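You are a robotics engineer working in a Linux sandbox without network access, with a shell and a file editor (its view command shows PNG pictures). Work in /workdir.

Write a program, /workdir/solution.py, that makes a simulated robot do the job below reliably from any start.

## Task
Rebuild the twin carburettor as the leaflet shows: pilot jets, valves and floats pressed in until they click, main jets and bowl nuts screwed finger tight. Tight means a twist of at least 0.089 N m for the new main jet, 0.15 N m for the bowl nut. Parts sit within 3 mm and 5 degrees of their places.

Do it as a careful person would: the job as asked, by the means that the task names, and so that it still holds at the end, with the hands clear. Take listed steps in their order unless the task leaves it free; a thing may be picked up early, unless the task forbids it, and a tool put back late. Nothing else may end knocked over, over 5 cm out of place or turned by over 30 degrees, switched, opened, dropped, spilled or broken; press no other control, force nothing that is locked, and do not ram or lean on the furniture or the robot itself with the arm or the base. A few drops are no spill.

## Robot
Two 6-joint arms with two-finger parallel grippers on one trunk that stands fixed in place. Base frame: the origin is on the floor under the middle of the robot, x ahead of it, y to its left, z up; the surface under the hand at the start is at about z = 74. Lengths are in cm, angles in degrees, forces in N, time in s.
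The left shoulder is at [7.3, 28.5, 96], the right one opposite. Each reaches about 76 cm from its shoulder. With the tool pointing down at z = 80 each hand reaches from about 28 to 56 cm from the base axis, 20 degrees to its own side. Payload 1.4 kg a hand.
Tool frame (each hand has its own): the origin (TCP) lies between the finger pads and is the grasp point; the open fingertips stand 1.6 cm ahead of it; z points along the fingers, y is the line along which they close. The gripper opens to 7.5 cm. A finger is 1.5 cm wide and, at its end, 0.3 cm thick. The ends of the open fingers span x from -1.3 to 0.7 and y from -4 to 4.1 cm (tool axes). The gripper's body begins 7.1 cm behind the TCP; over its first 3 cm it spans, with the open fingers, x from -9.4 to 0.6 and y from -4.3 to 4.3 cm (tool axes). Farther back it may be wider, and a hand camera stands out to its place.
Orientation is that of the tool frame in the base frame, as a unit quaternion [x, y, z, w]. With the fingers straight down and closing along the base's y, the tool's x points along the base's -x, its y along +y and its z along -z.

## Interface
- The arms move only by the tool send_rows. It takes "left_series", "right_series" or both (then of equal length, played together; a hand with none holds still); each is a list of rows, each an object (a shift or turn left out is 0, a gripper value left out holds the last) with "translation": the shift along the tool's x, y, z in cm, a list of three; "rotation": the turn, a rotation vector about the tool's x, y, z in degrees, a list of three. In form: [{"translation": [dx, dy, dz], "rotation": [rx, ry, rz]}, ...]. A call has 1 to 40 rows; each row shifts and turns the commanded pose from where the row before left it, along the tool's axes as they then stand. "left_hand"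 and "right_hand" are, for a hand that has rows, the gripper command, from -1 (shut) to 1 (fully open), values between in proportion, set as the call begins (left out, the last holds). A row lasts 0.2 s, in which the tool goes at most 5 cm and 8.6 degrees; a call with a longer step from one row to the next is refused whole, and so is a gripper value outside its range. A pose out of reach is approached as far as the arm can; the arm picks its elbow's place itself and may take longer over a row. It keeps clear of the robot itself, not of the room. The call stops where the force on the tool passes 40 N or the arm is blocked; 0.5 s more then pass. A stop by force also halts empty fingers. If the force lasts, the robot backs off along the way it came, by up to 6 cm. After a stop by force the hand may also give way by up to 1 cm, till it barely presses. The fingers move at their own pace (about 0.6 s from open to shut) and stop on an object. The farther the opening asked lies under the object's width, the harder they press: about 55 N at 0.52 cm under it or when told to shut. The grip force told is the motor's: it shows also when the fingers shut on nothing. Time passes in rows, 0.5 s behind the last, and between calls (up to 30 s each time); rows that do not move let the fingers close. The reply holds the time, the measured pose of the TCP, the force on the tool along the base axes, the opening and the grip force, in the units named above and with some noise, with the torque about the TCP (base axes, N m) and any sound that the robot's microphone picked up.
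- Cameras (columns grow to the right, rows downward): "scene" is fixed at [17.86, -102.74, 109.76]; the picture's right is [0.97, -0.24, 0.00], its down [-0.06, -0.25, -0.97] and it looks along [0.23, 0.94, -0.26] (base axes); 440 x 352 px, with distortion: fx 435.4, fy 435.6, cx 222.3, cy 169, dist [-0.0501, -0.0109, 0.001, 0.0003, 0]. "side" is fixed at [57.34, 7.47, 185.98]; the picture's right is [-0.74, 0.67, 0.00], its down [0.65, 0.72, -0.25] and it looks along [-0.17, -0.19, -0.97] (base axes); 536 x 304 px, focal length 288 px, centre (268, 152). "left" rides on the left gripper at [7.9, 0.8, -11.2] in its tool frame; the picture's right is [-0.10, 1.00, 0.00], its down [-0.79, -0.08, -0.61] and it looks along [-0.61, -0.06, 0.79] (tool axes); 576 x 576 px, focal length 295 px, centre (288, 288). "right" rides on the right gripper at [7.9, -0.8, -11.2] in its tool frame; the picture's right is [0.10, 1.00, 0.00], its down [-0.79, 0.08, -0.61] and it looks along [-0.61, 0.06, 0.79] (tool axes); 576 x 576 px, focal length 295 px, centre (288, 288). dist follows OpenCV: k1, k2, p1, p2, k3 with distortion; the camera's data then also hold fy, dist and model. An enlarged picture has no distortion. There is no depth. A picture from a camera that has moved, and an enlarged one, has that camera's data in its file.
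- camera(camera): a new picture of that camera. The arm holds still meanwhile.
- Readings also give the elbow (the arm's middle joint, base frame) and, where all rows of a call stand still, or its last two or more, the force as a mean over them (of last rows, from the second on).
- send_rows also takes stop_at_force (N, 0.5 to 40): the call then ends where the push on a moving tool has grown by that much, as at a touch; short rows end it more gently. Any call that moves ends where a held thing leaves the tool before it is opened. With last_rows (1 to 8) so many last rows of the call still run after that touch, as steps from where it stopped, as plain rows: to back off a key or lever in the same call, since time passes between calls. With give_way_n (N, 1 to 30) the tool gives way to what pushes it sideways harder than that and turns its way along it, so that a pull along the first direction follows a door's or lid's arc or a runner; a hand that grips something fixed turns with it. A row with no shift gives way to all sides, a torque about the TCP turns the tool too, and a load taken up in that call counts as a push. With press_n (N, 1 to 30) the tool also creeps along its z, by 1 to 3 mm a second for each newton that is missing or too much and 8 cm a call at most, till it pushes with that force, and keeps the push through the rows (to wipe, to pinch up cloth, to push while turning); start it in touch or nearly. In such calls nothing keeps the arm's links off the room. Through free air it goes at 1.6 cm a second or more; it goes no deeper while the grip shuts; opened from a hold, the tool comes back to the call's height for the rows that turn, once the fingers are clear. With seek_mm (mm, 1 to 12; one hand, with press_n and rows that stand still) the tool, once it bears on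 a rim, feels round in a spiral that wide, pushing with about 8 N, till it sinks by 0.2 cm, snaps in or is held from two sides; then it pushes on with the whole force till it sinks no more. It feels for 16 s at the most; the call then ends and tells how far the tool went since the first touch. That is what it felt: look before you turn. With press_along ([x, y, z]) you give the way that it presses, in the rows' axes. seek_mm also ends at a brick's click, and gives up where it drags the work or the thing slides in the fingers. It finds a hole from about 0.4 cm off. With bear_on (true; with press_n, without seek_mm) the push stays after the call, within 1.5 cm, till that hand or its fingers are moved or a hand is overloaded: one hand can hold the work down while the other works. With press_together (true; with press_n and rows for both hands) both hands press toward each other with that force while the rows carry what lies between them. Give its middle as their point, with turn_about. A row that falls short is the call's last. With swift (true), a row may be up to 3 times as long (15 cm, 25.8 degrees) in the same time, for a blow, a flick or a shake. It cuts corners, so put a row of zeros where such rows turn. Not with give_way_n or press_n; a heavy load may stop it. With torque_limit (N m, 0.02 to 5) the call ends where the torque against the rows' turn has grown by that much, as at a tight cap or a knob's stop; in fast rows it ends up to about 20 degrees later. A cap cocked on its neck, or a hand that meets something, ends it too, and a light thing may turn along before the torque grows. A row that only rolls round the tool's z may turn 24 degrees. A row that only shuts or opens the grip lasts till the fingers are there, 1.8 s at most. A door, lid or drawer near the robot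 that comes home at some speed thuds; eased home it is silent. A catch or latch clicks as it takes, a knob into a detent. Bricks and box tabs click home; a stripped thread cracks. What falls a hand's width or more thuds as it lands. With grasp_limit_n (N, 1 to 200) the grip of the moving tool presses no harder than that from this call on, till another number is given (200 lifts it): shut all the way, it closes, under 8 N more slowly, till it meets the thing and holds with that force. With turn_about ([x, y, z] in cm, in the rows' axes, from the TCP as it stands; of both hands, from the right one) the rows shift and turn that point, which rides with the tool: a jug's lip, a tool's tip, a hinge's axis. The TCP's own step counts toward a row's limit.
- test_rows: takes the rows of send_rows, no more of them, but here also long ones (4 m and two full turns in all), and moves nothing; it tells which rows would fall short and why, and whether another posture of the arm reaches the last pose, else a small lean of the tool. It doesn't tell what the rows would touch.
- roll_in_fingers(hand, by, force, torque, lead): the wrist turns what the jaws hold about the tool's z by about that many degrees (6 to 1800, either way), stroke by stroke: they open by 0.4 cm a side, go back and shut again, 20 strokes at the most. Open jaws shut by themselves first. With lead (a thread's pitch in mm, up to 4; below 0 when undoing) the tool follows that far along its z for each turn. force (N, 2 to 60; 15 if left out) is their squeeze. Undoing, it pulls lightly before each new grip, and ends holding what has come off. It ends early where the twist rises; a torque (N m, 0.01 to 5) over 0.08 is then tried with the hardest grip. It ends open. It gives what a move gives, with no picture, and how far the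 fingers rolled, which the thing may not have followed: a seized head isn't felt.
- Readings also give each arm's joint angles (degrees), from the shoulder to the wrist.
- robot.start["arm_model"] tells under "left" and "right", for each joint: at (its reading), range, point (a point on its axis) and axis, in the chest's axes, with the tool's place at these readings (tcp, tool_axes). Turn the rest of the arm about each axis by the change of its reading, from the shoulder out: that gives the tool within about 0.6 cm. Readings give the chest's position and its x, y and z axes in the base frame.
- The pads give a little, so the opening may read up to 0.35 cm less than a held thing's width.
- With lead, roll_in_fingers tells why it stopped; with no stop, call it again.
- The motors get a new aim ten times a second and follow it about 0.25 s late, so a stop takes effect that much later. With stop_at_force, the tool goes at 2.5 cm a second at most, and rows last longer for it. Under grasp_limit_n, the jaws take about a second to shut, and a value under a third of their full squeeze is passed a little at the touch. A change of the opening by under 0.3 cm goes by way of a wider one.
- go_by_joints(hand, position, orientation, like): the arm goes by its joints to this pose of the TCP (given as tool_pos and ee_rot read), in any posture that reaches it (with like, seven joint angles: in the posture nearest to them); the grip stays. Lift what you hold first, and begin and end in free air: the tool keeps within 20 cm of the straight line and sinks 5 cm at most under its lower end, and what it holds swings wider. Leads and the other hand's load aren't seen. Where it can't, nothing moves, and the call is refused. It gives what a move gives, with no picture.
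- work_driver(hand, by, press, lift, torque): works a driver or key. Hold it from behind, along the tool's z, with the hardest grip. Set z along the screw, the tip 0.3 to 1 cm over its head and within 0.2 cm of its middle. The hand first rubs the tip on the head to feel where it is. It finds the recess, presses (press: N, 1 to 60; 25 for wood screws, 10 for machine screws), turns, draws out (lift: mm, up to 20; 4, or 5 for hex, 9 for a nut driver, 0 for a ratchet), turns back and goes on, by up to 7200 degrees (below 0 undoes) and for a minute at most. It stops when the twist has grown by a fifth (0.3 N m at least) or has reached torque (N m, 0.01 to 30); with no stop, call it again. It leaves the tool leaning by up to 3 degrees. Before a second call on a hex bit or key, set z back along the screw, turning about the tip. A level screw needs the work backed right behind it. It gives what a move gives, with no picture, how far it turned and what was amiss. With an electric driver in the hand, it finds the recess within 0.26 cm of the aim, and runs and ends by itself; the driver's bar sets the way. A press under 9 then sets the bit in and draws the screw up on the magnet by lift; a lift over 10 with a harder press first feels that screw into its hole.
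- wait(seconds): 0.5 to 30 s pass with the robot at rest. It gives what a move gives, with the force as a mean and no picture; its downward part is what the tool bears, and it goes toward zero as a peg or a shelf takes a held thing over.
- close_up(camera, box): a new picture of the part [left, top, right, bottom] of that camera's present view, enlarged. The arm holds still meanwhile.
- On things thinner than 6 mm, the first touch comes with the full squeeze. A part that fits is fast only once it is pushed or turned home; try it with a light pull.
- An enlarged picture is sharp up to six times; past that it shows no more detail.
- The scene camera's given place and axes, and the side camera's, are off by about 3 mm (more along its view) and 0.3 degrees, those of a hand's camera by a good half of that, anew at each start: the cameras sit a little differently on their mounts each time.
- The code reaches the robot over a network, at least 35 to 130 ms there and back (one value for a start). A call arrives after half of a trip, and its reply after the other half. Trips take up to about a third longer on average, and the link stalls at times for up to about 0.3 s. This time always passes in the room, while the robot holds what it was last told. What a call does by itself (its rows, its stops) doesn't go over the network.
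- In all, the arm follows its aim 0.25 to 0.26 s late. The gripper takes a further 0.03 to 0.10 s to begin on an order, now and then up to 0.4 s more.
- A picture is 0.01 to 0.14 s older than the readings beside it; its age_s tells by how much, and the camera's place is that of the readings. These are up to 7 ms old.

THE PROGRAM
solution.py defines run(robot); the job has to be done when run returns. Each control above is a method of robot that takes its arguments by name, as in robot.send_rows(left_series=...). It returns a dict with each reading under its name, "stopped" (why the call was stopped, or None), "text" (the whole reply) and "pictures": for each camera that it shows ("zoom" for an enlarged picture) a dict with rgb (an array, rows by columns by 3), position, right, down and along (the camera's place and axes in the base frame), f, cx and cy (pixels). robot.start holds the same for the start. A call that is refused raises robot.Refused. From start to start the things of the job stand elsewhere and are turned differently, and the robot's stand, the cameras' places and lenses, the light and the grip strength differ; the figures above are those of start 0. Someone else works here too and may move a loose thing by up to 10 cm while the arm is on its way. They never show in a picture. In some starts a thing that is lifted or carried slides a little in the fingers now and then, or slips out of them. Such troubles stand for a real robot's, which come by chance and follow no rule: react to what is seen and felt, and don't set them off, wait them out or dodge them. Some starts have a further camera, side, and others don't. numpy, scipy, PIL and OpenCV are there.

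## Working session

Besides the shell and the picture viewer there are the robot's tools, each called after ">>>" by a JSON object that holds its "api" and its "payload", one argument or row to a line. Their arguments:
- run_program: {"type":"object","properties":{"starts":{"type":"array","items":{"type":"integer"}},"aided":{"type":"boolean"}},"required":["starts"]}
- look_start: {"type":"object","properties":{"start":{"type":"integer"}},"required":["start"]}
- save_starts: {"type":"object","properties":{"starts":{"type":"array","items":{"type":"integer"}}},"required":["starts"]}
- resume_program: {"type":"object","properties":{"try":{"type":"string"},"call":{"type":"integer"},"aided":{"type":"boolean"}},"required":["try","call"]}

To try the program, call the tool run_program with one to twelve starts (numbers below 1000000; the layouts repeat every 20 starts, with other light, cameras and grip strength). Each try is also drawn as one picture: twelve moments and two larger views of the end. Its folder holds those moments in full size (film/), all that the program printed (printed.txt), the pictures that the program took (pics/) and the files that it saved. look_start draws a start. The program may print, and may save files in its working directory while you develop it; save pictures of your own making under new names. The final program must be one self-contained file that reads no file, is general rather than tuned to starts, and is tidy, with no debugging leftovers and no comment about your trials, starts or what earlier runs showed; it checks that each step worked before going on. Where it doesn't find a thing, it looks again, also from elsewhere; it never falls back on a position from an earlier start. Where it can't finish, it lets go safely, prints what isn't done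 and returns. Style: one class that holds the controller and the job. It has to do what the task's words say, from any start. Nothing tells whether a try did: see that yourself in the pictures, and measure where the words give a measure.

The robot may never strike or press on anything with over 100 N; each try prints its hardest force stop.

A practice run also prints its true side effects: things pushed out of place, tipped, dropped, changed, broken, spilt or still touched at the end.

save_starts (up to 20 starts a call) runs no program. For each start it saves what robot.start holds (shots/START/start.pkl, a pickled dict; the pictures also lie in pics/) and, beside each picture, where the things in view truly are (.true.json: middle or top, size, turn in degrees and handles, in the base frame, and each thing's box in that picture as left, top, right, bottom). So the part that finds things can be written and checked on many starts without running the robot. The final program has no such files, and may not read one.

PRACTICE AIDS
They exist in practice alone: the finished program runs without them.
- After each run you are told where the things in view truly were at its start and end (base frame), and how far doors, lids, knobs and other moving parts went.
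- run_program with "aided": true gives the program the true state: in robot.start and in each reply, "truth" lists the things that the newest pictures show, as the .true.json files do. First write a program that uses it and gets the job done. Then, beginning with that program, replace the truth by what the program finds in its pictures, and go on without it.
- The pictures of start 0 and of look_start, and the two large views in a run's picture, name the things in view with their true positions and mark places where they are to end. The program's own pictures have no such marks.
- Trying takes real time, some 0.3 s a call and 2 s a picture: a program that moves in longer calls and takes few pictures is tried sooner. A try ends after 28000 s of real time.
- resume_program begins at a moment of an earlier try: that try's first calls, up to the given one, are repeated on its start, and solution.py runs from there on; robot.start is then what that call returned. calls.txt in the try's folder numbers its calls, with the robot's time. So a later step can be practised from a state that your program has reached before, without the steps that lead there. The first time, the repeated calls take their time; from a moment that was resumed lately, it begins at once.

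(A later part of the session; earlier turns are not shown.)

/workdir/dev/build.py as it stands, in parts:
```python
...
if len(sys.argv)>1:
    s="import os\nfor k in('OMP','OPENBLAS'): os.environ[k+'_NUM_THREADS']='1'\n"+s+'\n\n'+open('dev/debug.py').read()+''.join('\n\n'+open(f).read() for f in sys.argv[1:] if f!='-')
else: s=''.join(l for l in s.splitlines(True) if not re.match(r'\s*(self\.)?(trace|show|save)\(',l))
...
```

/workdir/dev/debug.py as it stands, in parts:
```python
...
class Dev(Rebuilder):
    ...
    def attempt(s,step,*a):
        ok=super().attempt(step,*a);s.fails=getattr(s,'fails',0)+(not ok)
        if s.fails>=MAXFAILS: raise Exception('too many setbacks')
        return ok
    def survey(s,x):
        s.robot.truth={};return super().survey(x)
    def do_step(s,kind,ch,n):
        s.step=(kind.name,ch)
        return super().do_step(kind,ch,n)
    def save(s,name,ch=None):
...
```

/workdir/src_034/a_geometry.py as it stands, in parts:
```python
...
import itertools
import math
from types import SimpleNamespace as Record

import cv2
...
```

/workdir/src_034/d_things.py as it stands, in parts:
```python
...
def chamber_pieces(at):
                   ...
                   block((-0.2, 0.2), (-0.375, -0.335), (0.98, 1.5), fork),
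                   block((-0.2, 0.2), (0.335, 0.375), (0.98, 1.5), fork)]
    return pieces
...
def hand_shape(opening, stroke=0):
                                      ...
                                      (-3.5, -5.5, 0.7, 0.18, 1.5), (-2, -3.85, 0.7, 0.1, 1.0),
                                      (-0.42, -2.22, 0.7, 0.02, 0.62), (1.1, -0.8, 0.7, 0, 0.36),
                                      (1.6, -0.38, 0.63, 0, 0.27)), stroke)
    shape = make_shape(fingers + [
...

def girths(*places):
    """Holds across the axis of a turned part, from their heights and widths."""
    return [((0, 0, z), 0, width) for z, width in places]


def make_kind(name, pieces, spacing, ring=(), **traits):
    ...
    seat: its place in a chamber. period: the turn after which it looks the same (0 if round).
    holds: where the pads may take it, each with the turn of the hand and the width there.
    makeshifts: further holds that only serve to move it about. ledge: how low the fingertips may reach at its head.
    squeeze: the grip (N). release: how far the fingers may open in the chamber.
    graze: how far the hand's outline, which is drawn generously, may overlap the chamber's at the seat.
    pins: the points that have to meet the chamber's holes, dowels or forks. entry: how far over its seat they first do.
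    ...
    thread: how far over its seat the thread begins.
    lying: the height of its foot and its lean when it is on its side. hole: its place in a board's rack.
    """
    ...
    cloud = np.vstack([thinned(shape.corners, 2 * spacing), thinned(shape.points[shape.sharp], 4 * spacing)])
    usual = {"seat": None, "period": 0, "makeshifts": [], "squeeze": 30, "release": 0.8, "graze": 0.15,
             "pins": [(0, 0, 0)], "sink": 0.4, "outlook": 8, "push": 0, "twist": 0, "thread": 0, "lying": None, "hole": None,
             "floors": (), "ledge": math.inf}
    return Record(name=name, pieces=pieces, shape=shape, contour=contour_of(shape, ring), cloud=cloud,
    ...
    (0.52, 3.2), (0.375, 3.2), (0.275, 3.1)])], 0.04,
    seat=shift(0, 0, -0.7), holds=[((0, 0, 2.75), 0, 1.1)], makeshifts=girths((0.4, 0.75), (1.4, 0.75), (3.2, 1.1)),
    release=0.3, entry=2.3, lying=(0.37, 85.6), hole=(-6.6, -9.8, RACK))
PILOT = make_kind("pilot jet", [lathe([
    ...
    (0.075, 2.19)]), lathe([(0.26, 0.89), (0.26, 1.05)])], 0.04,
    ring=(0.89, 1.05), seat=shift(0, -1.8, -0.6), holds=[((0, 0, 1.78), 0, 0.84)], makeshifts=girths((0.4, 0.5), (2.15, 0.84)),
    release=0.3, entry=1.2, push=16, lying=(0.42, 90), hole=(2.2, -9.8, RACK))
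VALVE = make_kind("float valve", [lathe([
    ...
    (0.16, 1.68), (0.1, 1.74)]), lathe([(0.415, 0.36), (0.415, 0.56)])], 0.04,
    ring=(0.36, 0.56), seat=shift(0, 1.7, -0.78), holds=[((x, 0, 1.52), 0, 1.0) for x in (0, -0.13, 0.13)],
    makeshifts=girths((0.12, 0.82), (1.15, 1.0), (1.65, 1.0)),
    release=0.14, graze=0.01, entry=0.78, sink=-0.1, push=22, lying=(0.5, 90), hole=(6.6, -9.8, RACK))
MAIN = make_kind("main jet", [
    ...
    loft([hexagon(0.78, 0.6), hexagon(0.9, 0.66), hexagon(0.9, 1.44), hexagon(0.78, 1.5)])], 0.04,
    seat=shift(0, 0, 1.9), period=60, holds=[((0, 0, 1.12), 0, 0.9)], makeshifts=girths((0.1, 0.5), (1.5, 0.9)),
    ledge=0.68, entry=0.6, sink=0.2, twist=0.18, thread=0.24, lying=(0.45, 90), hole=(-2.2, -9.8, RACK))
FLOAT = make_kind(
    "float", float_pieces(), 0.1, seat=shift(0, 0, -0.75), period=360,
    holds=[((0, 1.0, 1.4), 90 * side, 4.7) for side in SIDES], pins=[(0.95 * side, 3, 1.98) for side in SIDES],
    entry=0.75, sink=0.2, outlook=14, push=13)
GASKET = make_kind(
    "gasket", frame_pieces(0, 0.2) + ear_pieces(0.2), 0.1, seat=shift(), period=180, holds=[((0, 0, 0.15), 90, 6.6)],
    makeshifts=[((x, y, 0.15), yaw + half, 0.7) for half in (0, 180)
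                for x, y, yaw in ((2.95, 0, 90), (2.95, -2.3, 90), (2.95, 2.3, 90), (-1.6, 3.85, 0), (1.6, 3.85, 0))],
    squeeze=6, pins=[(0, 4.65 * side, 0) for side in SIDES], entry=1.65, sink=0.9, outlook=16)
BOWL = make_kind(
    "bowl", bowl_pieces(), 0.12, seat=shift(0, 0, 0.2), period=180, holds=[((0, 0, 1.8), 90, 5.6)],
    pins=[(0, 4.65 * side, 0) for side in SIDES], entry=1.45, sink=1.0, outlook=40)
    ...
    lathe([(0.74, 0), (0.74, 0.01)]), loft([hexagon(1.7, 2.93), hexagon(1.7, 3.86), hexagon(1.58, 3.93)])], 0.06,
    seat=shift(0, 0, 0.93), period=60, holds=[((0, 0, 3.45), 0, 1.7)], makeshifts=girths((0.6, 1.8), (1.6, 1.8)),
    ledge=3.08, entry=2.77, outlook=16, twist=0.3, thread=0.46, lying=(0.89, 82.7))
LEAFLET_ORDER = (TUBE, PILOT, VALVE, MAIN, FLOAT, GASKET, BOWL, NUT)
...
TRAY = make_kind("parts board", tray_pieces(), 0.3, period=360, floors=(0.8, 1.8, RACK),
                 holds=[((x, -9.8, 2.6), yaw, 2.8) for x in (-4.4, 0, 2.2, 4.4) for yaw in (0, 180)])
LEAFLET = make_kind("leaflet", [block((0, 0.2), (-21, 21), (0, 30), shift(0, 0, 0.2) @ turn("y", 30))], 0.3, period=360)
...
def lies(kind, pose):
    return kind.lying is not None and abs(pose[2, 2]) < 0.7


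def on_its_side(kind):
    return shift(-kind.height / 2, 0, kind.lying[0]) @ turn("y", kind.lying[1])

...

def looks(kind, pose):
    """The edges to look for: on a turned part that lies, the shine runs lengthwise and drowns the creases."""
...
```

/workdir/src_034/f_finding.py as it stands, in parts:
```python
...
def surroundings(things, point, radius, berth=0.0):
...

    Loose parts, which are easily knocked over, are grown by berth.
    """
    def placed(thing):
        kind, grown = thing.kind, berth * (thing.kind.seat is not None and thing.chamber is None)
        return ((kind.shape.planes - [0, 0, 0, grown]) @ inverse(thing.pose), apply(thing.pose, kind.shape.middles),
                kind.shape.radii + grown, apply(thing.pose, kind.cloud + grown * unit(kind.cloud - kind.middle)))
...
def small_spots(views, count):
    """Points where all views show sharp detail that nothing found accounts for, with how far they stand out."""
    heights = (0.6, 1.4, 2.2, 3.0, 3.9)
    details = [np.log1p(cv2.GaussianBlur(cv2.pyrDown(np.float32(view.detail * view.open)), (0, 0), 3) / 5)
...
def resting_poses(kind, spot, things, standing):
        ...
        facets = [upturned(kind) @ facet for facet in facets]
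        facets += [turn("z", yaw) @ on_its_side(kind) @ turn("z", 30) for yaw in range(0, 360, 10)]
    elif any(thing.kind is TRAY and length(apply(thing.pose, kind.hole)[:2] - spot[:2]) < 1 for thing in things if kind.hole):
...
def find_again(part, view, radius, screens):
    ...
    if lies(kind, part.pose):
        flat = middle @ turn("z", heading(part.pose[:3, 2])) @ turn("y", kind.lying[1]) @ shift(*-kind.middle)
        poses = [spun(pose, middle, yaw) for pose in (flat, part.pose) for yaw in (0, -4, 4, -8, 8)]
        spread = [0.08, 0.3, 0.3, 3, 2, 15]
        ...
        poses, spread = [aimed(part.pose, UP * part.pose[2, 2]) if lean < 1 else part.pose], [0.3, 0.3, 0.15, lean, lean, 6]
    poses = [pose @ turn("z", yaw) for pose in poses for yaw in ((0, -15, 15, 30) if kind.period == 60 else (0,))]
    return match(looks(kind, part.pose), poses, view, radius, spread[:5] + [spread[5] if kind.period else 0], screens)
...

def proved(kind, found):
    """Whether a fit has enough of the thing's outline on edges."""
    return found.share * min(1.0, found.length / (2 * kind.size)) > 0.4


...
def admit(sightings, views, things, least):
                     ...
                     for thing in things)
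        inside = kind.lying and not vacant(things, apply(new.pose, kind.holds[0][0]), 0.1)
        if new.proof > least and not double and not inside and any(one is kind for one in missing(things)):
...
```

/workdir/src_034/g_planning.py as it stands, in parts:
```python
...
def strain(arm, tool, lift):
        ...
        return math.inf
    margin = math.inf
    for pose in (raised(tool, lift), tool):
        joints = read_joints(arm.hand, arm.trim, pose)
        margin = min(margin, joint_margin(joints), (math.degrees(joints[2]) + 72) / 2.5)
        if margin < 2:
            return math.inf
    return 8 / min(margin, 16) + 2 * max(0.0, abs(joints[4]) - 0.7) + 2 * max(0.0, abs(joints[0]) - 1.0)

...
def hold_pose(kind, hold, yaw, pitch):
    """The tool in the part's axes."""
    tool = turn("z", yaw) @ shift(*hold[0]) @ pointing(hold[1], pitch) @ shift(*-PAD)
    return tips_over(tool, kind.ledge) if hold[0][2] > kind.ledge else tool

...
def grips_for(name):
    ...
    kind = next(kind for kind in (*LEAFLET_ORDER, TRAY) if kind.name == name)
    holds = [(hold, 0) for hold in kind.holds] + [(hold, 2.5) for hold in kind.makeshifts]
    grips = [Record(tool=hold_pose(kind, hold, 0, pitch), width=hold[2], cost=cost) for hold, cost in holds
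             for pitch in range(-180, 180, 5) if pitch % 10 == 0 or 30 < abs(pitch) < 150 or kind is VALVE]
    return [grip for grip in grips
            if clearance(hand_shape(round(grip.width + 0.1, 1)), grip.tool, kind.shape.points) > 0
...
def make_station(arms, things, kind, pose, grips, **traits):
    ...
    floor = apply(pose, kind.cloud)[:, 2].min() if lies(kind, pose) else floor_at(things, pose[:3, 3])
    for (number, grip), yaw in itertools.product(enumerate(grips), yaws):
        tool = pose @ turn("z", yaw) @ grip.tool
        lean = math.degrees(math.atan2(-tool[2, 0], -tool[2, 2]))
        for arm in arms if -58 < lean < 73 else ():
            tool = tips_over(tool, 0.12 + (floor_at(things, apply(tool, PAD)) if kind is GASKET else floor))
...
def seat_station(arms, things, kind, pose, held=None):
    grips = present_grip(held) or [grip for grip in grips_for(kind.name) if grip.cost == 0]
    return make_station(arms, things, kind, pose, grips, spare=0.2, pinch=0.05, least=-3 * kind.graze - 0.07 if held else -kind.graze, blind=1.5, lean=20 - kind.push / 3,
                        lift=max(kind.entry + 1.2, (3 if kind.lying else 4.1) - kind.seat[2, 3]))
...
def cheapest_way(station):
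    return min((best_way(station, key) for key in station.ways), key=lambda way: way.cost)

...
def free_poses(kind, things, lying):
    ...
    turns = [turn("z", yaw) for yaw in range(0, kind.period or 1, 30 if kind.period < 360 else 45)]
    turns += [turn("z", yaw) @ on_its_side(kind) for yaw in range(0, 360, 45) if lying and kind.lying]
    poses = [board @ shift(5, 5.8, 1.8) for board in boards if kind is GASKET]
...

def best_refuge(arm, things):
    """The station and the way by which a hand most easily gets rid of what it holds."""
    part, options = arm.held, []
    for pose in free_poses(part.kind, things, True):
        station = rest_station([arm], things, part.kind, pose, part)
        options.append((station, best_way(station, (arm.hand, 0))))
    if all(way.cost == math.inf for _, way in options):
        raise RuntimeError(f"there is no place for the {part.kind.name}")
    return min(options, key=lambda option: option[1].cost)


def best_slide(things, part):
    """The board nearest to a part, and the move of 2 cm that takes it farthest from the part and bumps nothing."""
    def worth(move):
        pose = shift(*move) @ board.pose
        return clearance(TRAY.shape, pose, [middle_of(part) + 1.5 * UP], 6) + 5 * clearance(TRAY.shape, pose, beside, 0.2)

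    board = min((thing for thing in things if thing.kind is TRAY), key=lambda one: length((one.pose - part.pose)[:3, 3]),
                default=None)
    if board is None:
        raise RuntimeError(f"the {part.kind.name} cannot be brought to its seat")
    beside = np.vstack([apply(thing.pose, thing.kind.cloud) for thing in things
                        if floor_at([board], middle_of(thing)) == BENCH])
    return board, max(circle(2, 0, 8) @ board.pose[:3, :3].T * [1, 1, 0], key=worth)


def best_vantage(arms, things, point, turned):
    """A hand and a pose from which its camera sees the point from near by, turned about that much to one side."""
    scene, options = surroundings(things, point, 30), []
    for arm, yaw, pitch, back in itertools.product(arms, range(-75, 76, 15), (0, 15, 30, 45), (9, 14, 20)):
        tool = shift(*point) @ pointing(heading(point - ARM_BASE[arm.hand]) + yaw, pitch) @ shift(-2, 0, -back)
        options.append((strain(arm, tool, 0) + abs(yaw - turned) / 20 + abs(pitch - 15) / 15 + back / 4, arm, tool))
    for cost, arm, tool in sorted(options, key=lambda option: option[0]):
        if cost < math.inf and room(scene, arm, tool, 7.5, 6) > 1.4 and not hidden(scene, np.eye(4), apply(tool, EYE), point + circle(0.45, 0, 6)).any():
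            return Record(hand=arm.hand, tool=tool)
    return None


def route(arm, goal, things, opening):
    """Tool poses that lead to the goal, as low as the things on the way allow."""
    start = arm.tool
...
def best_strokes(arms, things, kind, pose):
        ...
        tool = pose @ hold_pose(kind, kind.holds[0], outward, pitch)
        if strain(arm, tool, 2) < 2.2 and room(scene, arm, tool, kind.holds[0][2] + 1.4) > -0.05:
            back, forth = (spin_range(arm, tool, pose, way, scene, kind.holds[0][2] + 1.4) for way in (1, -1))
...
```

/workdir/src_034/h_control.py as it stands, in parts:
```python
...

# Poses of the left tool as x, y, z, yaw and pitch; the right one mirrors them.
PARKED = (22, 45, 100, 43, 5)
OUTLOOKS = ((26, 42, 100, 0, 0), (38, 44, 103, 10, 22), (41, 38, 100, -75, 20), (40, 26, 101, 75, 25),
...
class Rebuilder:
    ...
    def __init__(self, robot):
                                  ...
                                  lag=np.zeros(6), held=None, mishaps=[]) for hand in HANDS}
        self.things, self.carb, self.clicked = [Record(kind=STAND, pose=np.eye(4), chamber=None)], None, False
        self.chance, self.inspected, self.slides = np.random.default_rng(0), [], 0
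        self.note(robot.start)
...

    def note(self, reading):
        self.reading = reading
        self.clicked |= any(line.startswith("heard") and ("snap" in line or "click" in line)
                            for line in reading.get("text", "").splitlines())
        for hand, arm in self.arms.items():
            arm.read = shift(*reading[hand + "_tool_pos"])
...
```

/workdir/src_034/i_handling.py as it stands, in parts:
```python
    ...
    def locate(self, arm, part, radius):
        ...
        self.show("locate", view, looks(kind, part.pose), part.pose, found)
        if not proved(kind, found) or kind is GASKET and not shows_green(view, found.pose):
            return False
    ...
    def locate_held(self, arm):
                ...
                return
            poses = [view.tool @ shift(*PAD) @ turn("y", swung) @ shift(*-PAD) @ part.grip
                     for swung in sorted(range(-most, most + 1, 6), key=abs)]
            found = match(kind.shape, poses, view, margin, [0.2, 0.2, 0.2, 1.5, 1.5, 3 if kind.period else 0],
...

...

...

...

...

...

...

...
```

```bash
cd /workdir && cat > /tmp/e1.py <<'E'
exec(open('/workdir/dev/ed.py').read())
sub('src/a_geometry.py',('import math\n','import math\nimport re\n'))
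sub('src/d_things.py',
('''(-0.42, -2.22, 0.7, 0.02, 0.62), (1.1, -0.8, 0.7, 0, 0.36),
                                      (1.6, -0.38, 0.63, 0, 0.27)), stroke)''','''(-0.42, -2.22, 0.7, 0.02, 0.62), (0.97, -0.92, 0.7, 0, 0.38),
                                      (1.38, -0.92, 0.66, 0, 0.31), (1.6, -0.38, 0.63, 0, 0.27)), stroke)'''),
('''def girths(*places):
    """Holds across the axis of a turned part, from their heights and widths."""
    return [((0, 0, z), 0, width) for z, width in places]
''','''Hold = collections.namedtuple("Hold", "point width turn", defaults=[np.eye(4)])


def girths(*places):
    """Holds across the axis of a turned part, from their heights and widths."""
    return [Hold((0, 0, z), width) for z, width in places]


def by_the_ends(height):
    return [Hold((0, y, height / 2), height, turn("x", 90 * side)) for side in SIDES for y in (0, -0.25, 0.25)]
'''),
('''    holds: where the pads may take it, each with the turn of the hand and the width there.''','''    holds: where the pads may take it, each with the width there and the turn of the hand.'''),
('''    graze: how far the hand's outline, which is drawn generously, may overlap the chamber's at the seat.''',
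'''    graze: how far the hand's generous outline may overlap the chamber's, as planned and as the part is then held.'''),
('''    lying: the height of its foot and its lean when it is on its side. hole: its place in a board's rack.''',
'''    lying: the height of its foot and its lean, for each way to rest on its side. hole: its place in a board's rack.'''),
('''    usual = {"seat": None, "period": 0, "makeshifts": [], "squeeze": 30, "release": 0.8, "graze": 0.15,
             "pins": [(0, 0, 0)], "sink": 0.4, "outlook": 8, "push": 0, "twist": 0, "thread": 0, "lying": None, "hole": None,
             "floors": (), "ledge": math.inf}''','''    usual = {"seat": None, "period": 0, "holds": [], "makeshifts": [], "ledge": math.inf, "squeeze": 30, "release": 0.8,
             "graze": (0.15, 0.5), "pins": [(0, 0, 0)], "sink": 0.4, "outlook": 8, "push": 0, "twist": 0, "thread": 0,
             "lying": [], "hole": None, "floors": ()}'''),
('''holds=[((0, 0, 2.75), 0, 1.1)], makeshifts=girths((0.4, 0.75), (1.4, 0.75), (3.2, 1.1)),
    release=0.3, entry=2.3, lying=(0.37, 85.6),''','''holds=girths((2.75, 1.1)),
    makeshifts=girths((0.4, 0.75), (1.4, 0.75), (3.2, 1.1)) + by_the_ends(3.2),
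    release=0.3, entry=2.3, lying=[(0.37, 85.6)],'''),
('''holds=[((0, 0, 1.78), 0, 0.84)], makeshifts=girths((0.4, 0.5), (2.15, 0.84)),
    release=0.3, entry=1.2, push=16, lying=(0.42, 90),''','''holds=girths((1.78, 0.84)),
    makeshifts=girths((0.4, 0.5), (1.45, 0.84), (2.15, 0.84)) + by_the_ends(2.2),
    ledge=1.46, release=0.3, entry=1.2, push=16, lying=[(0.42, 90)],'''),
('''holds=[((x, 0, 1.52), 0, 1.0) for x in (0, -0.13, 0.13)],
    makeshifts=girths((0.12, 0.82), (1.15, 1.0), (1.65, 1.0)),
    release=0.14, graze=0.01, entry=0.78, sink=-0.1, push=22, lying=(0.5, 90),''','''holds=[Hold((x, 0, 1.52), 1.0) for x in (0, -0.15, 0.13)],
    makeshifts=girths((0.12, 0.82), (1.15, 1.0), (1.65, 1.0)) + by_the_ends(1.74),
    release=0.14, graze=(0.06, 0.1), entry=0.78, sink=-0.1, push=22, lying=[(0.5, 90)],'''),
('''holds=[((0, 0, 1.12), 0, 0.9)], makeshifts=girths((0.1, 0.5), (1.5, 0.9)),
    ledge=0.68, entry=0.6, sink=0.2, twist=0.18, thread=0.24, lying=(0.45, 90),''','''holds=girths((1.12, 0.9)),
    makeshifts=girths((0.1, 0.5), (1.5, 0.9)) + by_the_ends(1.5),
    ledge=0.68, entry=0.6, sink=0.2, twist=0.18, thread=0.24, lying=[(0.45, 90)],'''),
('''holds=[((0, 1.0, 1.4), 90 * side, 4.7) for side in SIDES], pins=[(0.95 * side, 3, 1.98) for side in SIDES],
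    entry''','''holds=[Hold((0, 1.0, 1.4), 4.7, turn("z", 90 * side)) for side in SIDES],
    pins=[(0.95 * side, 3, 1.98) for side in SIDES], entry'''),
(''' period=180, holds=[((0, 0, 0.15), 90, 6.6)],
    makeshifts=[((x, y, 0.15), yaw + half, 0.7)''',''' period=180,
    holds=[Hold((0, 0, 0.15), 6.6, turn("z", 90))],
    makeshifts=[Hold((x, y, 0.15), 0.7, turn("z", yaw + half))'''),
(''' period=180, holds=[((0, 0, 1.8), 90, 5.6)],''',''' period=180, holds=[Hold((0, 0, 1.8), 5.6, turn("z", 90))],'''),
('''holds=[((0, 0, 3.45), 0, 1.7)], makeshifts=girths((0.6, 1.8), (1.6, 1.8)),''','''holds=girths((3.45, 1.7)),
    makeshifts=girths((0.6, 1.8), (1.6, 1.8)) + by_the_ends(3.93),'''),
('lying=(0.89, 82.7))','lying=[(0.89, 82.7), (2.26, 112.4)])'),
('''holds=[((x, -9.8, 2.6), yaw, 2.8) for''','''holds=[Hold((x, -9.8, 2.6), 2.8, turn("z", yaw)) for'''),
('return kind.lying is not None and abs','return bool(kind.lying) and abs'),
('''def on_its_side(kind):
    return shift(-kind.height / 2, 0, kind.lying[0]) @ turn("y", kind.lying[1])''','''def on_its_side(kind):
    return [shift(-kind.height / 2, 0, foot) @ turn("y", lean) for foot, lean in kind.lying]'''),
)
sub('src/f_finding.py',
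('''    Loose parts, which are easily knocked over, are grown by berth.''','''    Small loose parts, which are easily knocked over, are grown by berth, and the large ones by a third of it.'''),
('''        kind, grown = thing.kind, berth * (thing.kind.seat is not None and thing.chamber is None)
''','''        kind = thing.kind
        grown = berth * (kind.seat is not None and thing.chamber is None) / (1 if kind.lying else 3)
'''),
('heights = (0.6, 1.4, 2.2, 3.0, 3.9)','heights = (0.6, 1.4, 2.2, 3.0, 3.9, 5.5)'),
('''        facets += [turn("z", yaw) @ on_its_side(kind) @ turn("z", 30) for yaw in range(0, 360, 10)]''','''        facets += [turn("z", yaw) @ side @ turn("z", 30) for yaw in range(0, 360, 10) for side in on_its_side(kind)]'''),
('''        flat = middle @ turn("z", heading(part.pose[:3, 2])) @ turn("y", kind.lying[1]) @ shift(*-kind.middle)
''','''        lean = min((lean for _, lean in kind.lying), key=lambda lean: abs(lean - angle(UP, part.pose[:3, 2])))
        flat = middle @ turn("z", heading(part.pose[:3, 2])) @ turn("y", lean) @ shift(*-kind.middle)
'''),
('''def proved(kind, found):
    """Whether a fit has enough of the thing's outline on edges."""
    return found.share * min(1.0, found.length / (2 * kind.size)) > 0.4
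''','''def proved(kind, found, view):
    """Whether a fit has enough of the thing's outline on edges, and a gasket's colour."""
    return (found.share * min(1.0, found.length / (2 * kind.size)) > 0.4
            and (kind is not GASKET or shows_green(view, found.pose)))
'''),
('kind.holds[0][0]','kind.holds[0].point'),
)
sub('src/g_planning.py',
('''    margin = math.inf
    for pose in (raised(tool, lift), tool):
        joints = read_joints(arm.hand, arm.trim, pose)
        margin = min(margin, joint_margin(joints), (math.degrees(joints[2]) + 72) / 2.5)
        if margin < 2:
            return math.inf
''','''    joints = read_joints(arm.hand, arm.trim, tool)
    margin = min(joint_margin(joints), (math.degrees(joints[2]) + 63) / 2.5)
    if margin > 2 and lift:
        above = read_joints(arm.hand, arm.trim, raised(tool, lift))
        margin = min(margin, joint_margin(np.r_[above[:2], joints[2], above[3:]]))
    if margin < 2:
        return math.inf
'''),
('''    tool = turn("z", yaw) @ shift(*hold[0]) @ pointing(hold[1], pitch) @ shift(*-PAD)
    return tips_over(tool, kind.ledge) if hold[0][2] > kind.ledge else tool''','''    tool = turn("z", yaw) @ shift(*hold.point) @ hold.turn @ pointing(0, pitch) @ shift(*-PAD)
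    return tips_over(tool, kind.ledge) if hold.point[2] > kind.ledge and hold.turn[2, 2] == 1 else tool'''),
('''    grips = [Record(tool=hold_pose(kind, hold, 0, pitch), width=hold[2], cost=cost) for hold, cost in holds
             for pitch in range(-180, 180, 5) if pitch % 10 == 0 or 30 < abs(pitch) < 150 or kind is VALVE]
''','''    pitches = [pitch for pitch in range(-180, 180, 5) if pitch % 10 == 0 or 30 < abs(pitch) < 150]
    pitches += [-25, -15, -5, 5, 15, 22.5, 25, 27.5] if kind is VALVE else []
    grips = [Record(tool=hold_pose(kind, hold, 0, pitch), width=hold.width, cost=cost)
             for hold, cost in holds for pitch in pitches]
'''),
('''[(hold, 2.5) for hold in kind.makeshifts]''','''[(hold, 6 - 3.5 * hold.turn[2, 2]) for hold in kind.makeshifts]'''),
('''    for (number, grip), yaw in itertools.product(enumerate(grips), yaws):
''','''    level = [(number, grip) for number, grip in enumerate(grips) if abs(pose[2] @ grip.tool[:, 1]) < 0.8]
    for (number, grip), yaw in itertools.product(level, yaws):
'''),
('''for arm in arms if -58 < lean < 73 else ():''','''for arm in arms if -58 < lean < 3.3 * traits["lean"] + 12 and lean < 73 else ():'''),
('''least=-3 * kind.graze - 0.07 if held else -kind.graze,''','''least=-kind.graze[bool(held)],'''),
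('''    turns += [turn("z", yaw) @ on_its_side(kind) for yaw in range(0, 360, 45) if lying and kind.lying]''',
 '''    turns += [turn("z", yaw) @ on_its_side(kind)[0] for yaw in range(0, 360, 45) if lying and kind.lying]'''),
('kind.holds[0][2]','kind.holds[0].width'),
)
between('src/g_planning.py','def best_refuge','def best_vantage','''def best_refuge(arm, things):
    """The station and the way by which a hand most easily gets rid of what it holds; at a pinch, as it hangs."""
    def underside(pose):
        return np.r_[apply(pose, kind.middle)[:2], apply(pose, kind.cloud)[:, 2].min()]

    def as_it_hangs(pose):
        hanging = pointing(heading(pose[:3, 3] - ARM_BASE[arm.hand]), 15) @ arm.held.grip
        return shift(*underside(pose) - underside(hanging)) @ hanging

    kind = arm.held.kind
    poses = free_poses(kind, things, True)
    for choice in (poses, map(as_it_hangs, poses)):
        stations = (rest_station([arm], things, kind, pose, arm.held) for pose in choice)
        if options := [(one, way) for one in stations if (way := best_way(one, (arm.hand, 0))).cost < math.inf]:
            return min(options, key=lambda option: option[1].cost)
    raise RuntimeError(f"there is no place for the {kind.name}")


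def find_obstacle(arms, things, part, seat):
    """The board or loose part without which the part could be brought to its seat, or else the nearest loose one."""
    def distance(thing):
        return clearance(thing.kind.shape, thing.pose, [middle_of(part) + UP], 8)

    def in_the_way(thing):
        return best_chain(arms, [other for other in things if other is not thing], part, seat, 2).carries

    near = sorted((thing for thing in things if thing.kind.holds and thing.chamber is None and distance(thing) < 8
                   and floor_at([thing], middle_of(part)) == BENCH), key=distance)
    return next(itertools.chain(filter(in_the_way, near), (thing for thing in near if thing.kind is not TRAY)), None)


def best_removal(arms, things, obstacle, point):
    """The cheapest carry, if any, that takes a loose part well away from the point."""
    start, best = rest_station(arms, things, obstacle.kind, obstacle.pose), None
    for pose in free_poses(obstacle.kind, things, obstacle.pose[2, 2] < 0.7):
        if length(pose[:3, 3] - point) > 8 + obstacle.kind.size / 2:
            best = best_carry(start, rest_station(arms, things, obstacle.kind, pose), best.cost if best else 60) or best
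    return best


def best_slide(things, board, part):
    """The move of 2 cm that takes the board farthest from the part and bumps nothing."""
    def worth(move):
        pose = shift(*move) @ board.pose
        return clearance(TRAY.shape, pose, [middle_of(part) + 1.5 * UP], 6) + 5 * clearance(TRAY.shape, pose, beside, 0.2)

    beside = np.vstack([apply(thing.pose, thing.kind.cloud) for thing in things
                        if floor_at([board], middle_of(thing)) == BENCH])
    return max(circle(2, 0, 8) @ board.pose[:3, :3].T * [1, 1, 0], key=worth)


''')
sub('src/g_planning.py',('''    return min((best_way(station, key) for key in station.ways), key=lambda way: way.cost)''','''    return min((best_way(station, key) for key in station.ways), key=lambda way: way.cost, default=Record(cost=math.inf))'''))
sub('src/h_control.py',
('''        self.things, self.carb, self.clicked = [Record(kind=STAND, pose=np.eye(4), chamber=None)], None, False
''','''        self.things, self.carb = [Record(kind=STAND, pose=np.eye(4), chamber=None)], None
        self.step, self.clicks = None, {}
'''),
('''    def note(self, reading):
        self.reading = reading
        self.clicked |= any(line.startswith("heard") and ("snap" in line or "click" in line)
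                            for line in reading.get("text", "").splitlines())
''','''    @property
    def clicked(self):
        """Whether the part of the present step has been heard to click in, and not to pop out again."""
        return self.clicks.get(self.step, False)

    def note(self, reading):
        self.reading = reading
        for sound in re.findall("snap|click|pop", " ".join(re.findall("(?m)^heard.*", reading.get("text", "")))):
            self.clicks[self.step] = sound != "pop"
'''))
sub('src/i_handling.py',
('if not proved(kind, found) or kind is GASKET and not shows_green(view, found.pose):','if not proved(kind, found, view):'),
('''            poses = [view.tool @ shift(*PAD) @ turn("y", swung) @ shift(*-PAD) @ part.grip
                     for swung in sorted(range(-most, most + 1, 6), key=abs)]''','''            poses = [view.tool @ shift(*PAD) @ turn("y", swung) @ shift(*-PAD) @ part.grip @ turn("z", twist)
                     for swung in sorted(range(-most, most + 1, 6), key=abs) for twist in twists_of(kind)]'''),
('''            if proved(kind, found):
                part.grip = inverse(view.tool) @ found.pose
''','''            if proved(kind, found, view):
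                part.grip = twisted_like(kind, inverse(view.tool) @ found.pose, part.grip)
'''),
('''        self.send(arm, route(arm, goal, self.others(arm.held), max(arm.opening, opening or 0)), opening, rest=2)''',
'''        poses = route(arm, eased(arm, goal), self.others(arm.held), max(arm.opening, opening or 0))
        self.send(arm, poses, opening, rest=2)'''),
('''                arm.command = arm.joints + wound
''','''                arm.command = arm.joints + wound
                self.trace("held up", attempt, errors[0], self.reading[arm.hand + "_contact_force"], np.degrees(wound))
'''),
('''        if part.kind.lying and arm.opening > take.width + 0.45:
            self.send(arm, [], take.width + 0.1, rest=1)
''','''        if part.kind.lying:
            self.send(arm, [], take.width + 0.1 if arm.opening > take.width + 0.45 else None, rest=1)
            self.settle(arm, part.pose @ hold, 0.18, 0.15)
'''),
('''        grip[1, 3] -= apply(grip, part.kind.middle)[1]
        part.grip, part.width = grip @ turn("z", heading(grip[1]) - 90 if part.kind.lying else 0), width
''','''        aside = apply(grip, part.kind.middle)[1]
        grip[1, 3] -= aside if abs(aside) < width else 0
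        twist = heading(grip[1]) - 90 if part.kind.lying and abs(grip[1, 2]) < 0.7 else 0
        part.grip, part.width = grip @ turn("z", twist), width
'''),
('''        """Opens the fingers and draws them up; where they jam, it tries other openings and rocks them a little."""''',
'''        """Opens the fingers and draws them up. Where they jam, it tries other openings, and at last lifts the part out."""'''),
('''        for attempt, less in enumerate((0, -0.05, 0.05, -0.12, 0.09, 0.14, -0.2, 0.07)):
            self.send(arm, [], part.width + spare - less, rest=1, grasp_limit_n=30)
            sways = circle(0.6, 0, 4)[[0, 2, 1, 3] if attempt else []]
            self.send(arm, [shift(*sway + lift * UP) @ tool for sway in (*sways, 0)], pace=0.6, rest=1, load=-0.5 * (1 + attempt))
''','''        for pull, less in ((0.5, 0), (1, 0.06), (1.5, -0.06)):
            self.send(arm, [], part.width + spare - less, rest=1, grasp_limit_n=30)
            self.send(arm, [raised(tool, lift)], pace=0.6, rest=1, load=-pull)
'''),
('''        self.send(arm, [tool], pace=0.6)
        raise RuntimeError(f"the fingers jam''','''        self.send(arm, [tool], 0, pace=0.6, grasp_limit_n=part.kind.squeeze)
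        if not part.kind.twist:
            part.chamber = None
            for pull in range(2, 15, 2):
                if arm.tool[2, 3] < tool[2, 3] + 0.7:
                    self.send(arm, [raised(tool, 1)], pace=0.3, rest=1, load=-pull)
        raise RuntimeError(f"the fingers jam'''),
('''        part, self.clicked = arm.held, False
''','''        part, self.clicks[self.step] = arm.held, False
'''),
('''        kind, self.clicked = arm.held.kind, False
''','''        kind, self.clicks[self.step] = arm.held.kind, False
'''),
('''        kind, self.clicked = part.kind, False
''','''        kind = part.kind
'''),
('''    def make_room(self, part):
        """Takes the board beside a part that no grip gets at by its rack, and slides it a little away."""
        board, move = best_slide(self.things, part)
''','''    def slide_away(self, board, part):
        """Takes the board by its rack, and slides it a little away from a part that no grip gets at."""
        move = best_slide(self.things, board, part)
'''),
(''' or self.slides == 2 or floor_at([board], middle_of(part)) > BENCH:''',''' or self.slides == 2:'''),
('''        arm, self.slides = self.use(way.arm.hand), self.slides + 1
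''','''        arm = self.use(way.arm.hand)
'''),
('''        self.send(arm, [], 0, rest=1, grasp_limit_n=25)
''','''        self.send(arm, [], 0, rest=1, grasp_limit_n=25)
        self.slides += 1
'''),
(''' and not (kind.push and error[2] > 0.15):
                        part.pose, part.done = seat, True''',''':
                        part.pose, part.done = seat, self.clicked or not kind.push'''),
('''        part.chamber = chamber if length(error[:2]) < 0.3 and length(error[3:5]) < 8 else None
''','''        part.chamber = chamber if length(error[:2]) < 0.3 and length(error[3:5]) < 8 else None
        self.clicks[kind.name, chamber] = False
'''),
)
between('src/i_handling.py','    def push_home','    def check_seated','''    def push_home(self, arm, seat):
        """Takes a part that has entered down to its stop, and tells whether it got there.

        One that has to click is pushed harder until it does, and again if it pops out as the hand eases off.
        """
        kind = arm.held.kind
        if kind is GASKET:
            self.lower(arm, seat, 0.4, 1)
        for kept in (0, 0.6, 1.2):
            for force in range(4, kind.push + 1, 3) if kind.push else () if kind is GASKET else (0, 3):
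                self.send(arm, [self.over(arm, seat, kind.thread)], pace=0.3, rest=3, load=force)
                self.trace("press", force, self.rel(arm, seat))
                if self.clicked:
                    break
            clicked, down = self.clicked, self.height_over(arm, seat) + GIVE * kind.push < 0.3
            self.send(arm, [arm.tool], pace=0.5, load=kept)
            if self.clicked or not clicked:
                break
        return self.clicked or down or not kind.push

''')
sub('src/h_control.py',('''PARKED = (22''','''PARKED = (22'''),('''# Poses of the left tool''','''# How far (cm) the arm gives for each N that it bears down, without showing it in its readings.
GIVE = 0.025

# Poses of the left tool'''))
sub('src/j_job.py',
('''        """The part for this chamber and its next carry; of two parts, each goes where it is the easier to bring."""''',
'''        """The part to move next for this step, its carry, and whether that ends at the seat.

        Of two parts, each goes where it is the easier to bring. Where no grip gets at either, room is made first.
        """'''),
('''        self.make_room(parts[0])
        raise RuntimeError(f"a board was in the way of the {kind.name}")
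''','''        obstacle = find_obstacle(self.arms.values(), self.others(part), part, self.seat_of(kind, chamber))
        self.trace("OBSTACLE", obstacle and obstacle.kind.name)
        if obstacle and obstacle.kind is TRAY:
            self.slide_away(obstacle, part)
            raise RuntimeError(f"a board was in the way of the {kind.name}")
        carry = obstacle and best_removal(self.arms.values(), self.others(obstacle), obstacle, middle_of(part))
        if not carry:
            self.lose(part, "cannot be brought to its seat")
        return obstacle, carry, False
'''),
('''        else:
            arm = self.take_head(part) if kind.twist else self.press_again(part)
        if kind.twist:
            arm = self.screw(arm)
        else:
            self.let_go(arm, kind.release, 3)
''','''        elif kind.twist:
            arm = self.take_head(part)
        else:
            arm = None if self.clicked else self.press_again(part)
        if kind.twist:
            arm = self.screw(arm)
        elif arm:
            self.let_go(arm, kind.release, 3)
'''),
('''        self.trace("=====", kind.name, chamber, attempt)
        count =''','''        self.trace("=====", kind.name, chamber, attempt)
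        self.step, count = (kind.name, chamber),'''),
('''        part.done = not kind.twist''','''        part.done &= not kind.twist'''),
)
sub('src/f_finding.py',('''    poses = [pose @ turn("z", yaw) for pose in poses for yaw in ((0, -15, 15, 30) if kind.period == 60 else (0,))]''','''    poses = [pose @ turn("z", twist) for pose in poses for twist in twists_of(kind)]'''))
sub('src/d_things.py',('''def looks(kind, pose):''','''def twists_of(kind):
    """The turns about its axis to try on a part whose hexagon may stand any way."""
    return (0, -15, 15, 30) if kind.period == 60 else (0,)


def looks(kind, pose):'''))
E
python /tmp/e1.py && sed -i 's/DROPS={.*}$/DROPS={}/' dev/x_full.py && head -3 dev/x_full.py && python dev/build.py dev/x_full.py && python dev/lint.py; (python dev/t_plan.py 3 6 0 4 > /tmp/p1.txt 2>&1 &) ; python dev/t_plan.py 14 17 19 9 2>&1 | tail; sleep 5; cat /tmp/p1.txt
```

```text
import traceback
RESUME=None;MAXFAILS=8;DROPS={}
class Clumsy(Dev):
2292 lines
unused __getattr__
unused from_truth
unused yaw_of
14: T6,4 P7,4 V8,7 M8,6 F15[l10/0.79>10/1.01@0.0 r20/0.95>20/0.17@10.0],13[r10/1.07>10/1.01@0.0 l10/1.01>10/0.25@10.0] G9,8 B6,6 N6,4 52s
17: T7,6 P6,5 V13,43[r10/0.24>10/0.24@0.5 r50/0.12>-40/0.51@3.4 r20/1.08>20/-0.01@10.1] M9,8 F9,9 G9,10 B7,7 N6,5 117s
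19: T30[r1/0.25>1/0.26@0.4 r51/0.12>-35/-0.04@10.1],6 P3,34[l-5/0.19>15/0.12@0.4 r50/0.12>-40/0.18@10.2] V7,52[l45/0.12>45/0.12@0.5 l-25/0.09>65/0.76@3.4 l23/1.05>23/0.06@10.0] M5,9 F4,16[l11/0.97>10/1.01@0.0 l20/0.95>20/0.17@10.0] G9,9 B6,7 N14[r-21/0.51>65/0.27@11.7],6 77s
9: T7,4 P4,4 V8,6 M6,5 F17[l20/0.92>20/0.33@0.0 r20/0.33>20/0.17@10.0],6 G9,8 B5,5 N4,3 36s
3: T9,5 P9,5 V19,8 M9,7 F13,16[l10/1.01>10/1.01@0.0 r20/0.95>20/0.18@10.0] G13,9 B11,5 N8,4 77s
6: T36[l1/0.16>1/0.21@1.2 l-26/0.14>60/-0.03@10.1],5 P7,5 V19,11 M9,7 F16,7 G14,9 B12,5 N6,4 66s
0: T5,4 P7,4 V8,6 M8,6 F11,6 G11,8 B8,5 N6,4 37s
4: T4,11 P150[],5 V6,6 M6,6 F6,6 G8,8 B5,5 N3,4 41s
```

```bash
cd /workdir && python - <<'E'
exec(open('/workdir/dev/ed.py').read())
sub('src/g_planning.py',('-58 < lean < 3.3 * traits["lean"] + 12 and lean < 73','-58 < lean < min(73, 4.2 * traits["lean"])'))
E
cat > dev/t_far.py <<'E'
exec(open('/workdir/dev/off.py').read())
for f in sys.argv[1:]:
    d=pickle.load(open(sorted(glob.glob('/workdir/runs/%s/state_*pilotjet1*'%f))[0],'rb'));things=unplain(d['things']);arms=[Record(**{**a,'mishaps':[]}) for a in d['arms'].values()]
    carb=[t for t in things if t.kind is CARB][0]
    for ch in (0,1):
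        st=seat_station(arms,things,VALVE,carb.pose@CHAMBERS[ch]@VALVE.seat)
        W=sorted((best_way(st,k) for k in st.ways),key=lambda w:w.cost)[:3]
        print(f,ch,*['| %s c%.1f r%.2f lean %.0f yaw %.0f u %.2f el %.0f'%(w.arm.hand[0],w.cost,w.room,lean(w.tool),wrap(heading(w.tool[:3,1])-90-heading(carb.pose[:3,1])),(apply(w.tool,PAD)-st.pose[:3,3])@np.cross(w.tool[:3,1],UP),np.degrees(read_joints(w.arm.hand,w.arm.trim,w.tool))[2]) for w in W if w.cost<1e3])
E
python dev/t_far.py 034_start43 034_start46 027_start26 034_start57 034_start54 034_start40 034_start56
```

```text
034_start43 0 | r c12.2 r0.01 lean 25 yaw 0 u -0.15 el -52 | r c12.5 r-0.00 lean 27 yaw 0 u 0.00 el -45 | r c13.2 r-0.01 lean 27 yaw 0 u -0.15 el -44
034_start43 1 | r c6.3 r0.05 lean 15 yaw 30 u 0.13 el -41 | r c8.7 r-0.00 lean 15 yaw 20 u 0.00 el -40 | r c9.3 r-0.01 lean 20 yaw 20 u 0.13 el -27
034_start46 0 | r c13.4 r-0.00 lean 27 yaw 0 u 0.00 el -53 | r c13.8 r-0.01 lean 27 yaw 0 u -0.15 el -52 | r c14.1 r-0.01 lean 30 yaw 0 u 0.00 el -44
034_start46 1 | r c9.7 r-0.01 lean 20 yaw 20 u 0.13 el -42 | r c10.5 r0.01 lean 25 yaw 0 u -0.15 el -28 | r c10.8 r0.00 lean 22 yaw 0 u -0.15 el -34
027_start26 0 | r c13.1 r-0.00 lean 28 yaw -0 u -0.00 el -52 | r c14.0 r-0.01 lean 30 yaw -0 u -0.00 el -43 | r c14.2 r-0.02 lean 28 yaw -0 u -0.15 el -50
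027_start26 1 | r c9.6 r-0.01 lean 20 yaw 20 u 0.13 el -41 | r c10.8 r0.00 lean 23 yaw -0 u -0.15 el -33 | r c10.9 r0.01 lean 25 yaw -0 u -0.15 el -27
034_start57 0 | l c11.4 r0.01 lean 25 yaw -0 u -0.15 el -45 | l c12.1 r-0.00 lean 27 yaw -0 u 0.00 el -37 | l c12.9 r0.00 lean 22 yaw -0 u -0.15 el -56
034_start57 1 | r c11.2 r0.02 lean 25 yaw -0 u -0.15 el -50 | r c11.6 r-0.01 lean 20 yaw 20 u 0.13 el -56 | r c12.4 r-0.00 lean 27 yaw -0 u 0.00 el -44
034_start54 0 | r c6.5 r0.06 lean 22 yaw 180 u 0.00 el -27 | r c7.1 r0.05 lean 25 yaw 180 u 0.13 el -23 | r c7.2 r0.08 lean 27 yaw 180 u 0.13 el -18
034_start54 1 | l c5.1 r0.11 lean 5 yaw 40 u 0.13 el -25 | l c5.4 r0.11 lean -0 yaw 40 u 0.00 el -23 | l c5.4 r0.09 lean 5 yaw 40 u 0.00 el -25
034_start40 0 | r c6.3 r0.05 lean 15 yaw -30 u 0.13 el -41 | r c8.6 r-0.00 lean 15 yaw 20 u -0.00 el -35 | r c9.2 r-0.01 lean 20 yaw 20 u 0.13 el -24
034_start40 1 | r c5.1 r0.07 lean 10 yaw -40 u 0.13 el -32 | r c5.2 r0.07 lean 10 yaw -30 u -0.00 el -31 | r c5.9 r0.05 lean 15 yaw -30 u 0.13 el -23
034_start56 0 | l c4.9 r0.07 lean 10 yaw -40 u 0.12 el -27 | r c5.0 r0.07 lean 10 yaw 40 u 0.13 el -31 | l c5.1 r0.07 lean 10 yaw -30 u -0.01 el -27
034_start56 1 | r c4.8 r0.11 lean 5 yaw -40 u 0.12 el -10 | r c4.9 r0.07 lean 10 yaw 40 u 0.13 el -7 | r c5.0 r0.07 lean 10 yaw 30 u -0.00 el -7
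```

```bash
cd /workdir && python - <<'E'
exec(open('/workdir/dev/ed.py').read())
sub('src/d_things.py',('''                   block((-0.2, 0.2), (0.335, 0.375), (0.98, 1.5), fork)]''','''                   block((-0.2, 0.2), (0.335, 0.375), (0.98, 1.5), fork),
                   block((-0.2, 0.2), (-0.375, 0.375), (0.5, 1.5), fork, seen=False)]'''))
E
python dev/t_far.py 034_start43 034_start46 027_start26 034_start57 034_start54 034_start40 034_start56
```

```text
034_start43 0 | r c12.2 r0.01 lean 25 yaw 0 u -0.15 el -52 | r c13.2 r-0.01 lean 27 yaw 0 u -0.15 el -44 | r c14.7 r-0.02 lean 30 yaw 0 u -0.15 el -37
034_start43 1 | r c6.3 r0.05 lean 15 yaw 30 u 0.13 el -41 | r c8.7 r-0.00 lean 15 yaw 20 u 0.00 el -40 | r c10.6 r0.00 lean 22 yaw 0 u -0.15 el -22
034_start46 0 | r c13.8 r-0.01 lean 27 yaw 0 u -0.15 el -52 | r c15.2 r-0.03 lean 30 yaw 0 u -0.15 el -43 | r c16.8 r-0.03 lean 35 yaw 0 u -0.15 el -30
034_start46 1 | r c10.5 r0.01 lean 25 yaw 0 u -0.15 el -28 | r c10.8 r0.00 lean 22 yaw 0 u -0.15 el -34 | r c11.6 r-0.01 lean 20 yaw 0 u -0.15 el -41
027_start26 0 | r c14.2 r-0.02 lean 28 yaw -0 u -0.15 el -50 | r c15.2 r-0.03 lean 30 yaw -0 u -0.15 el -42 | r c16.9 r-0.03 lean 35 yaw -0 u -0.15 el -29
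027_start26 1 | r c10.8 r0.00 lean 23 yaw -0 u -0.15 el -33 | r c10.9 r0.01 lean 25 yaw -0 u -0.15 el -27 | r c11.6 r-0.01 lean 20 yaw -0 u -0.15 el -40
034_start57 0 | l c11.4 r0.01 lean 25 yaw -0 u -0.15 el -45 | l c12.9 r0.00 lean 22 yaw -0 u -0.15 el -56 | l c13.2 r-0.01 lean 27 yaw -0 u -0.15 el -37
034_start57 1 | r c11.2 r0.02 lean 25 yaw -0 u -0.15 el -50 | r c13.5 r-0.02 lean 27 yaw -0 u -0.15 el -44 | r c14.0 r0.00 lean 22 yaw -0 u -0.15 el -58
034_start54 0 | r c6.5 r0.06 lean 22 yaw 180 u 0.00 el -27 | r c7.1 r0.05 lean 25 yaw 180 u 0.13 el -23 | r c7.2 r0.08 lean 27 yaw 180 u 0.13 el -18
034_start54 1 | l c5.1 r0.11 lean 5 yaw 40 u 0.13 el -25 | l c5.4 r0.11 lean -0 yaw 40 u 0.00 el -23 | l c5.4 r0.09 lean 5 yaw 40 u 0.00 el -25
034_start40 0 | r c6.3 r0.05 lean 15 yaw -30 u 0.13 el -41 | r c8.6 r-0.00 lean 15 yaw 20 u -0.00 el -35 | r c10.6 r0.00 lean 23 yaw 0 u -0.15 el -19
034_start40 1 | r c5.1 r0.07 lean 10 yaw -40 u 0.13 el -32 | r c5.2 r0.07 lean 10 yaw -30 u -0.00 el -31 | r c5.9 r0.05 lean 15 yaw -30 u 0.13 el -23
034_start56 0 | l c4.9 r0.07 lean 10 yaw -40 u 0.12 el -27 | r c5.0 r0.07 lean 10 yaw 40 u 0.13 el -31 | l c5.1 r0.07 lean 10 yaw -30 u -0.01 el -27
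034_start56 1 | r c4.8 r0.11 lean 5 yaw 40 u 0.13 el -15 | r c4.9 r0.07 lean 10 yaw 40 u 0.13 el -7 | r c5.0 r0.07 lean 10 yaw 30 u -0.00 el -7
```

```bash
cd /workdir && python - <<'E'
exec(open('/workdir/dev/ed.py').read())
sub('dev/debug.py',('''        ok=super().attempt(step,*a);s.fails''','''        ok=super().attempt(step,*a)
        if not ok:
            os.makedirs('v',exist_ok=True);arm=min(s.arms.values(),key=lambda a:a.tool[2,3]);log('   at',arm.hand,apply(arm.tool,PAD).round(1),'lean %.0f'%lean(arm.tool),np.degrees(arm.joints).round(),'op',arm.opening)
            cv2.imwrite('v/%04d_fail.jpg'%s.robot.n,np.asarray(s.robot.camera(camera=arm.hand)['pictures'][arm.hand]['rgb'],np.uint8)[::-1,::-1,::-1])
        s.fails'''),("s.step=(kind.name,ch)\n        return super().do_step","return super().do_step"))
E
sed -i "s#^RESUME=[^;]*;MAXFAILS=[0-9]*#RESUME='/workdir/runs/034_start44/state_0220_pilotjet0.p';MAXFAILS=1#" dev/x_full.py && python dev/build.py dev/x_full.py
```

```text
2296 lines
```

>>> {"api": "resume_program", "payload": {
  "try": "034_start44",
  "call": 220,
  "aided": true
}}

```text
start 44: the program ran to its end; ended at 454 s after 11 calls; force stops 0; side effects: none; picture: runs/035_start44/film.png
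truly, at the start (base frame, cm): twin carburettor middle [30.8, -6.3, 80.2], turned -23.0 degrees; emulsion tube middle [30.3, 6.2, 75.6], turned 155.0 degrees; bowl gasket middle [37.1, 13.7, 75.9], turned -89.0 degrees; carburettor bowl middle [36.9, 23.7, 76.5], turned -89.0 degrees; emulsion tube middle [18.2, -40.1, 75.6], turned -47.0 degrees; bowl gasket middle [37.8, -36.0, 75.9], turned -90.0 degrees; carburettor bowl middle [41.0, -24.3, 76.5], turned -21.0 degrees; new main jet middle [21.4, 20.7, 77.5], turned -89.0 degrees; new pilot jet middle [18.9, 12.6, 75.1], turned 95.0 degrees; float valve middle [35.0, 30.2, 74.9], turned 38.0 degrees; carburettor float middle [26.3, 21.2, 76.0], turned -176.0 degrees; bowl nut middle [26.6, 9.4, 76.7], turned 83.0 degrees; new main jet middle [22.2, -28.8, 77.5], turned -90.0 degrees; new pilot jet middle [25.0, -37.8, 75.9], turned -47.0 degrees; float valve middle [21.2, -45.8, 74.9], turned 48.0 degrees; carburettor float middle [35.3, -44.0, 75.5], turned 171.0 degrees
truly, at the end (base frame, cm): twin carburettor middle [30.8, -6.3, 80.2], turned -23.0 degrees; emulsion tube middle [25.7, -4.1, 85.7], turned 161.0 degrees; bowl gasket middle [37.1, 13.7, 75.9], turned -89.0 degrees; carburettor bowl middle [36.9, 23.7, 76.5], turned -89.0 degrees; emulsion tube middle [35.9, -8.5, 85.7], turned -61.0 degrees; bowl gasket middle [37.8, -36.0, 75.9], turned -90.0 degrees; carburettor bowl middle [41.0, -24.3, 76.5], turned -21.0 degrees; new main jet middle [21.4, 20.7, 77.5], turned -89.0 degrees; new pilot jet middle [18.9, 12.6, 75.1], turned 95.0 degrees; float valve middle [35.0, 30.2, 74.9], turned 38.0 degrees; carburettor float middle [26.3, 21.2, 76.0], turned -176.0 degrees; bowl nut middle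 [26.6, 9.4, 76.7], turned 83.0 degrees; new main jet middle [22.2, -28.8, 77.5], turned -90.0 degrees; new pilot jet middle [25.0, -5.8, 85.3], turned 14.0 degrees; float valve middle [21.2, -45.8, 74.9], turned 48.0 degrees; carburettor float middle [35.3, -44.0, 75.5], turned 171.0 degrees
Setback: something holds the hand up
```

```bash
cd /workdir; cat runs/035_start44/log.txt | head -8; ls runs/035_start44/film runs/035_start44/v | tr '\n' ' '; rm -f pics/m.jpg; python dev/mont.py pics/m.jpg 2 700 0 runs/035_start44/v/*_fail.jpg $(ls runs/035_start44/film/* | tail -1)
```

```text
221 t427 ===== pilot jet 1 0
221 t427 OBSTACLE parts board
230 t454 held up 7 [-0.11 -0.1  -0.32] [0.2, 0.3, 0.2] [-2.29  4.5   2.03 -6.16 -0.78  3.05]
230 t454 SETBACK something holds the hand up
   at left [21.6 16.2 76.8] lean 10 [-42.   7.  58.  19. -10.  43.] op 4.2
CRASH Traceback (most recent call last):
  File "solution.py", line 2294, in run
    s.rebuild()
runs/035_start44/film: 00_0s.png 01_20s.png 02_47s.png 03_72s.png 04_98s.png 05_151s.png 06_183s.png 07_215s.png 08_259s.png 09_328s.png 10_396s.png 11_454s.png  runs/035_start44/v: 0230_fail.jpg 
```

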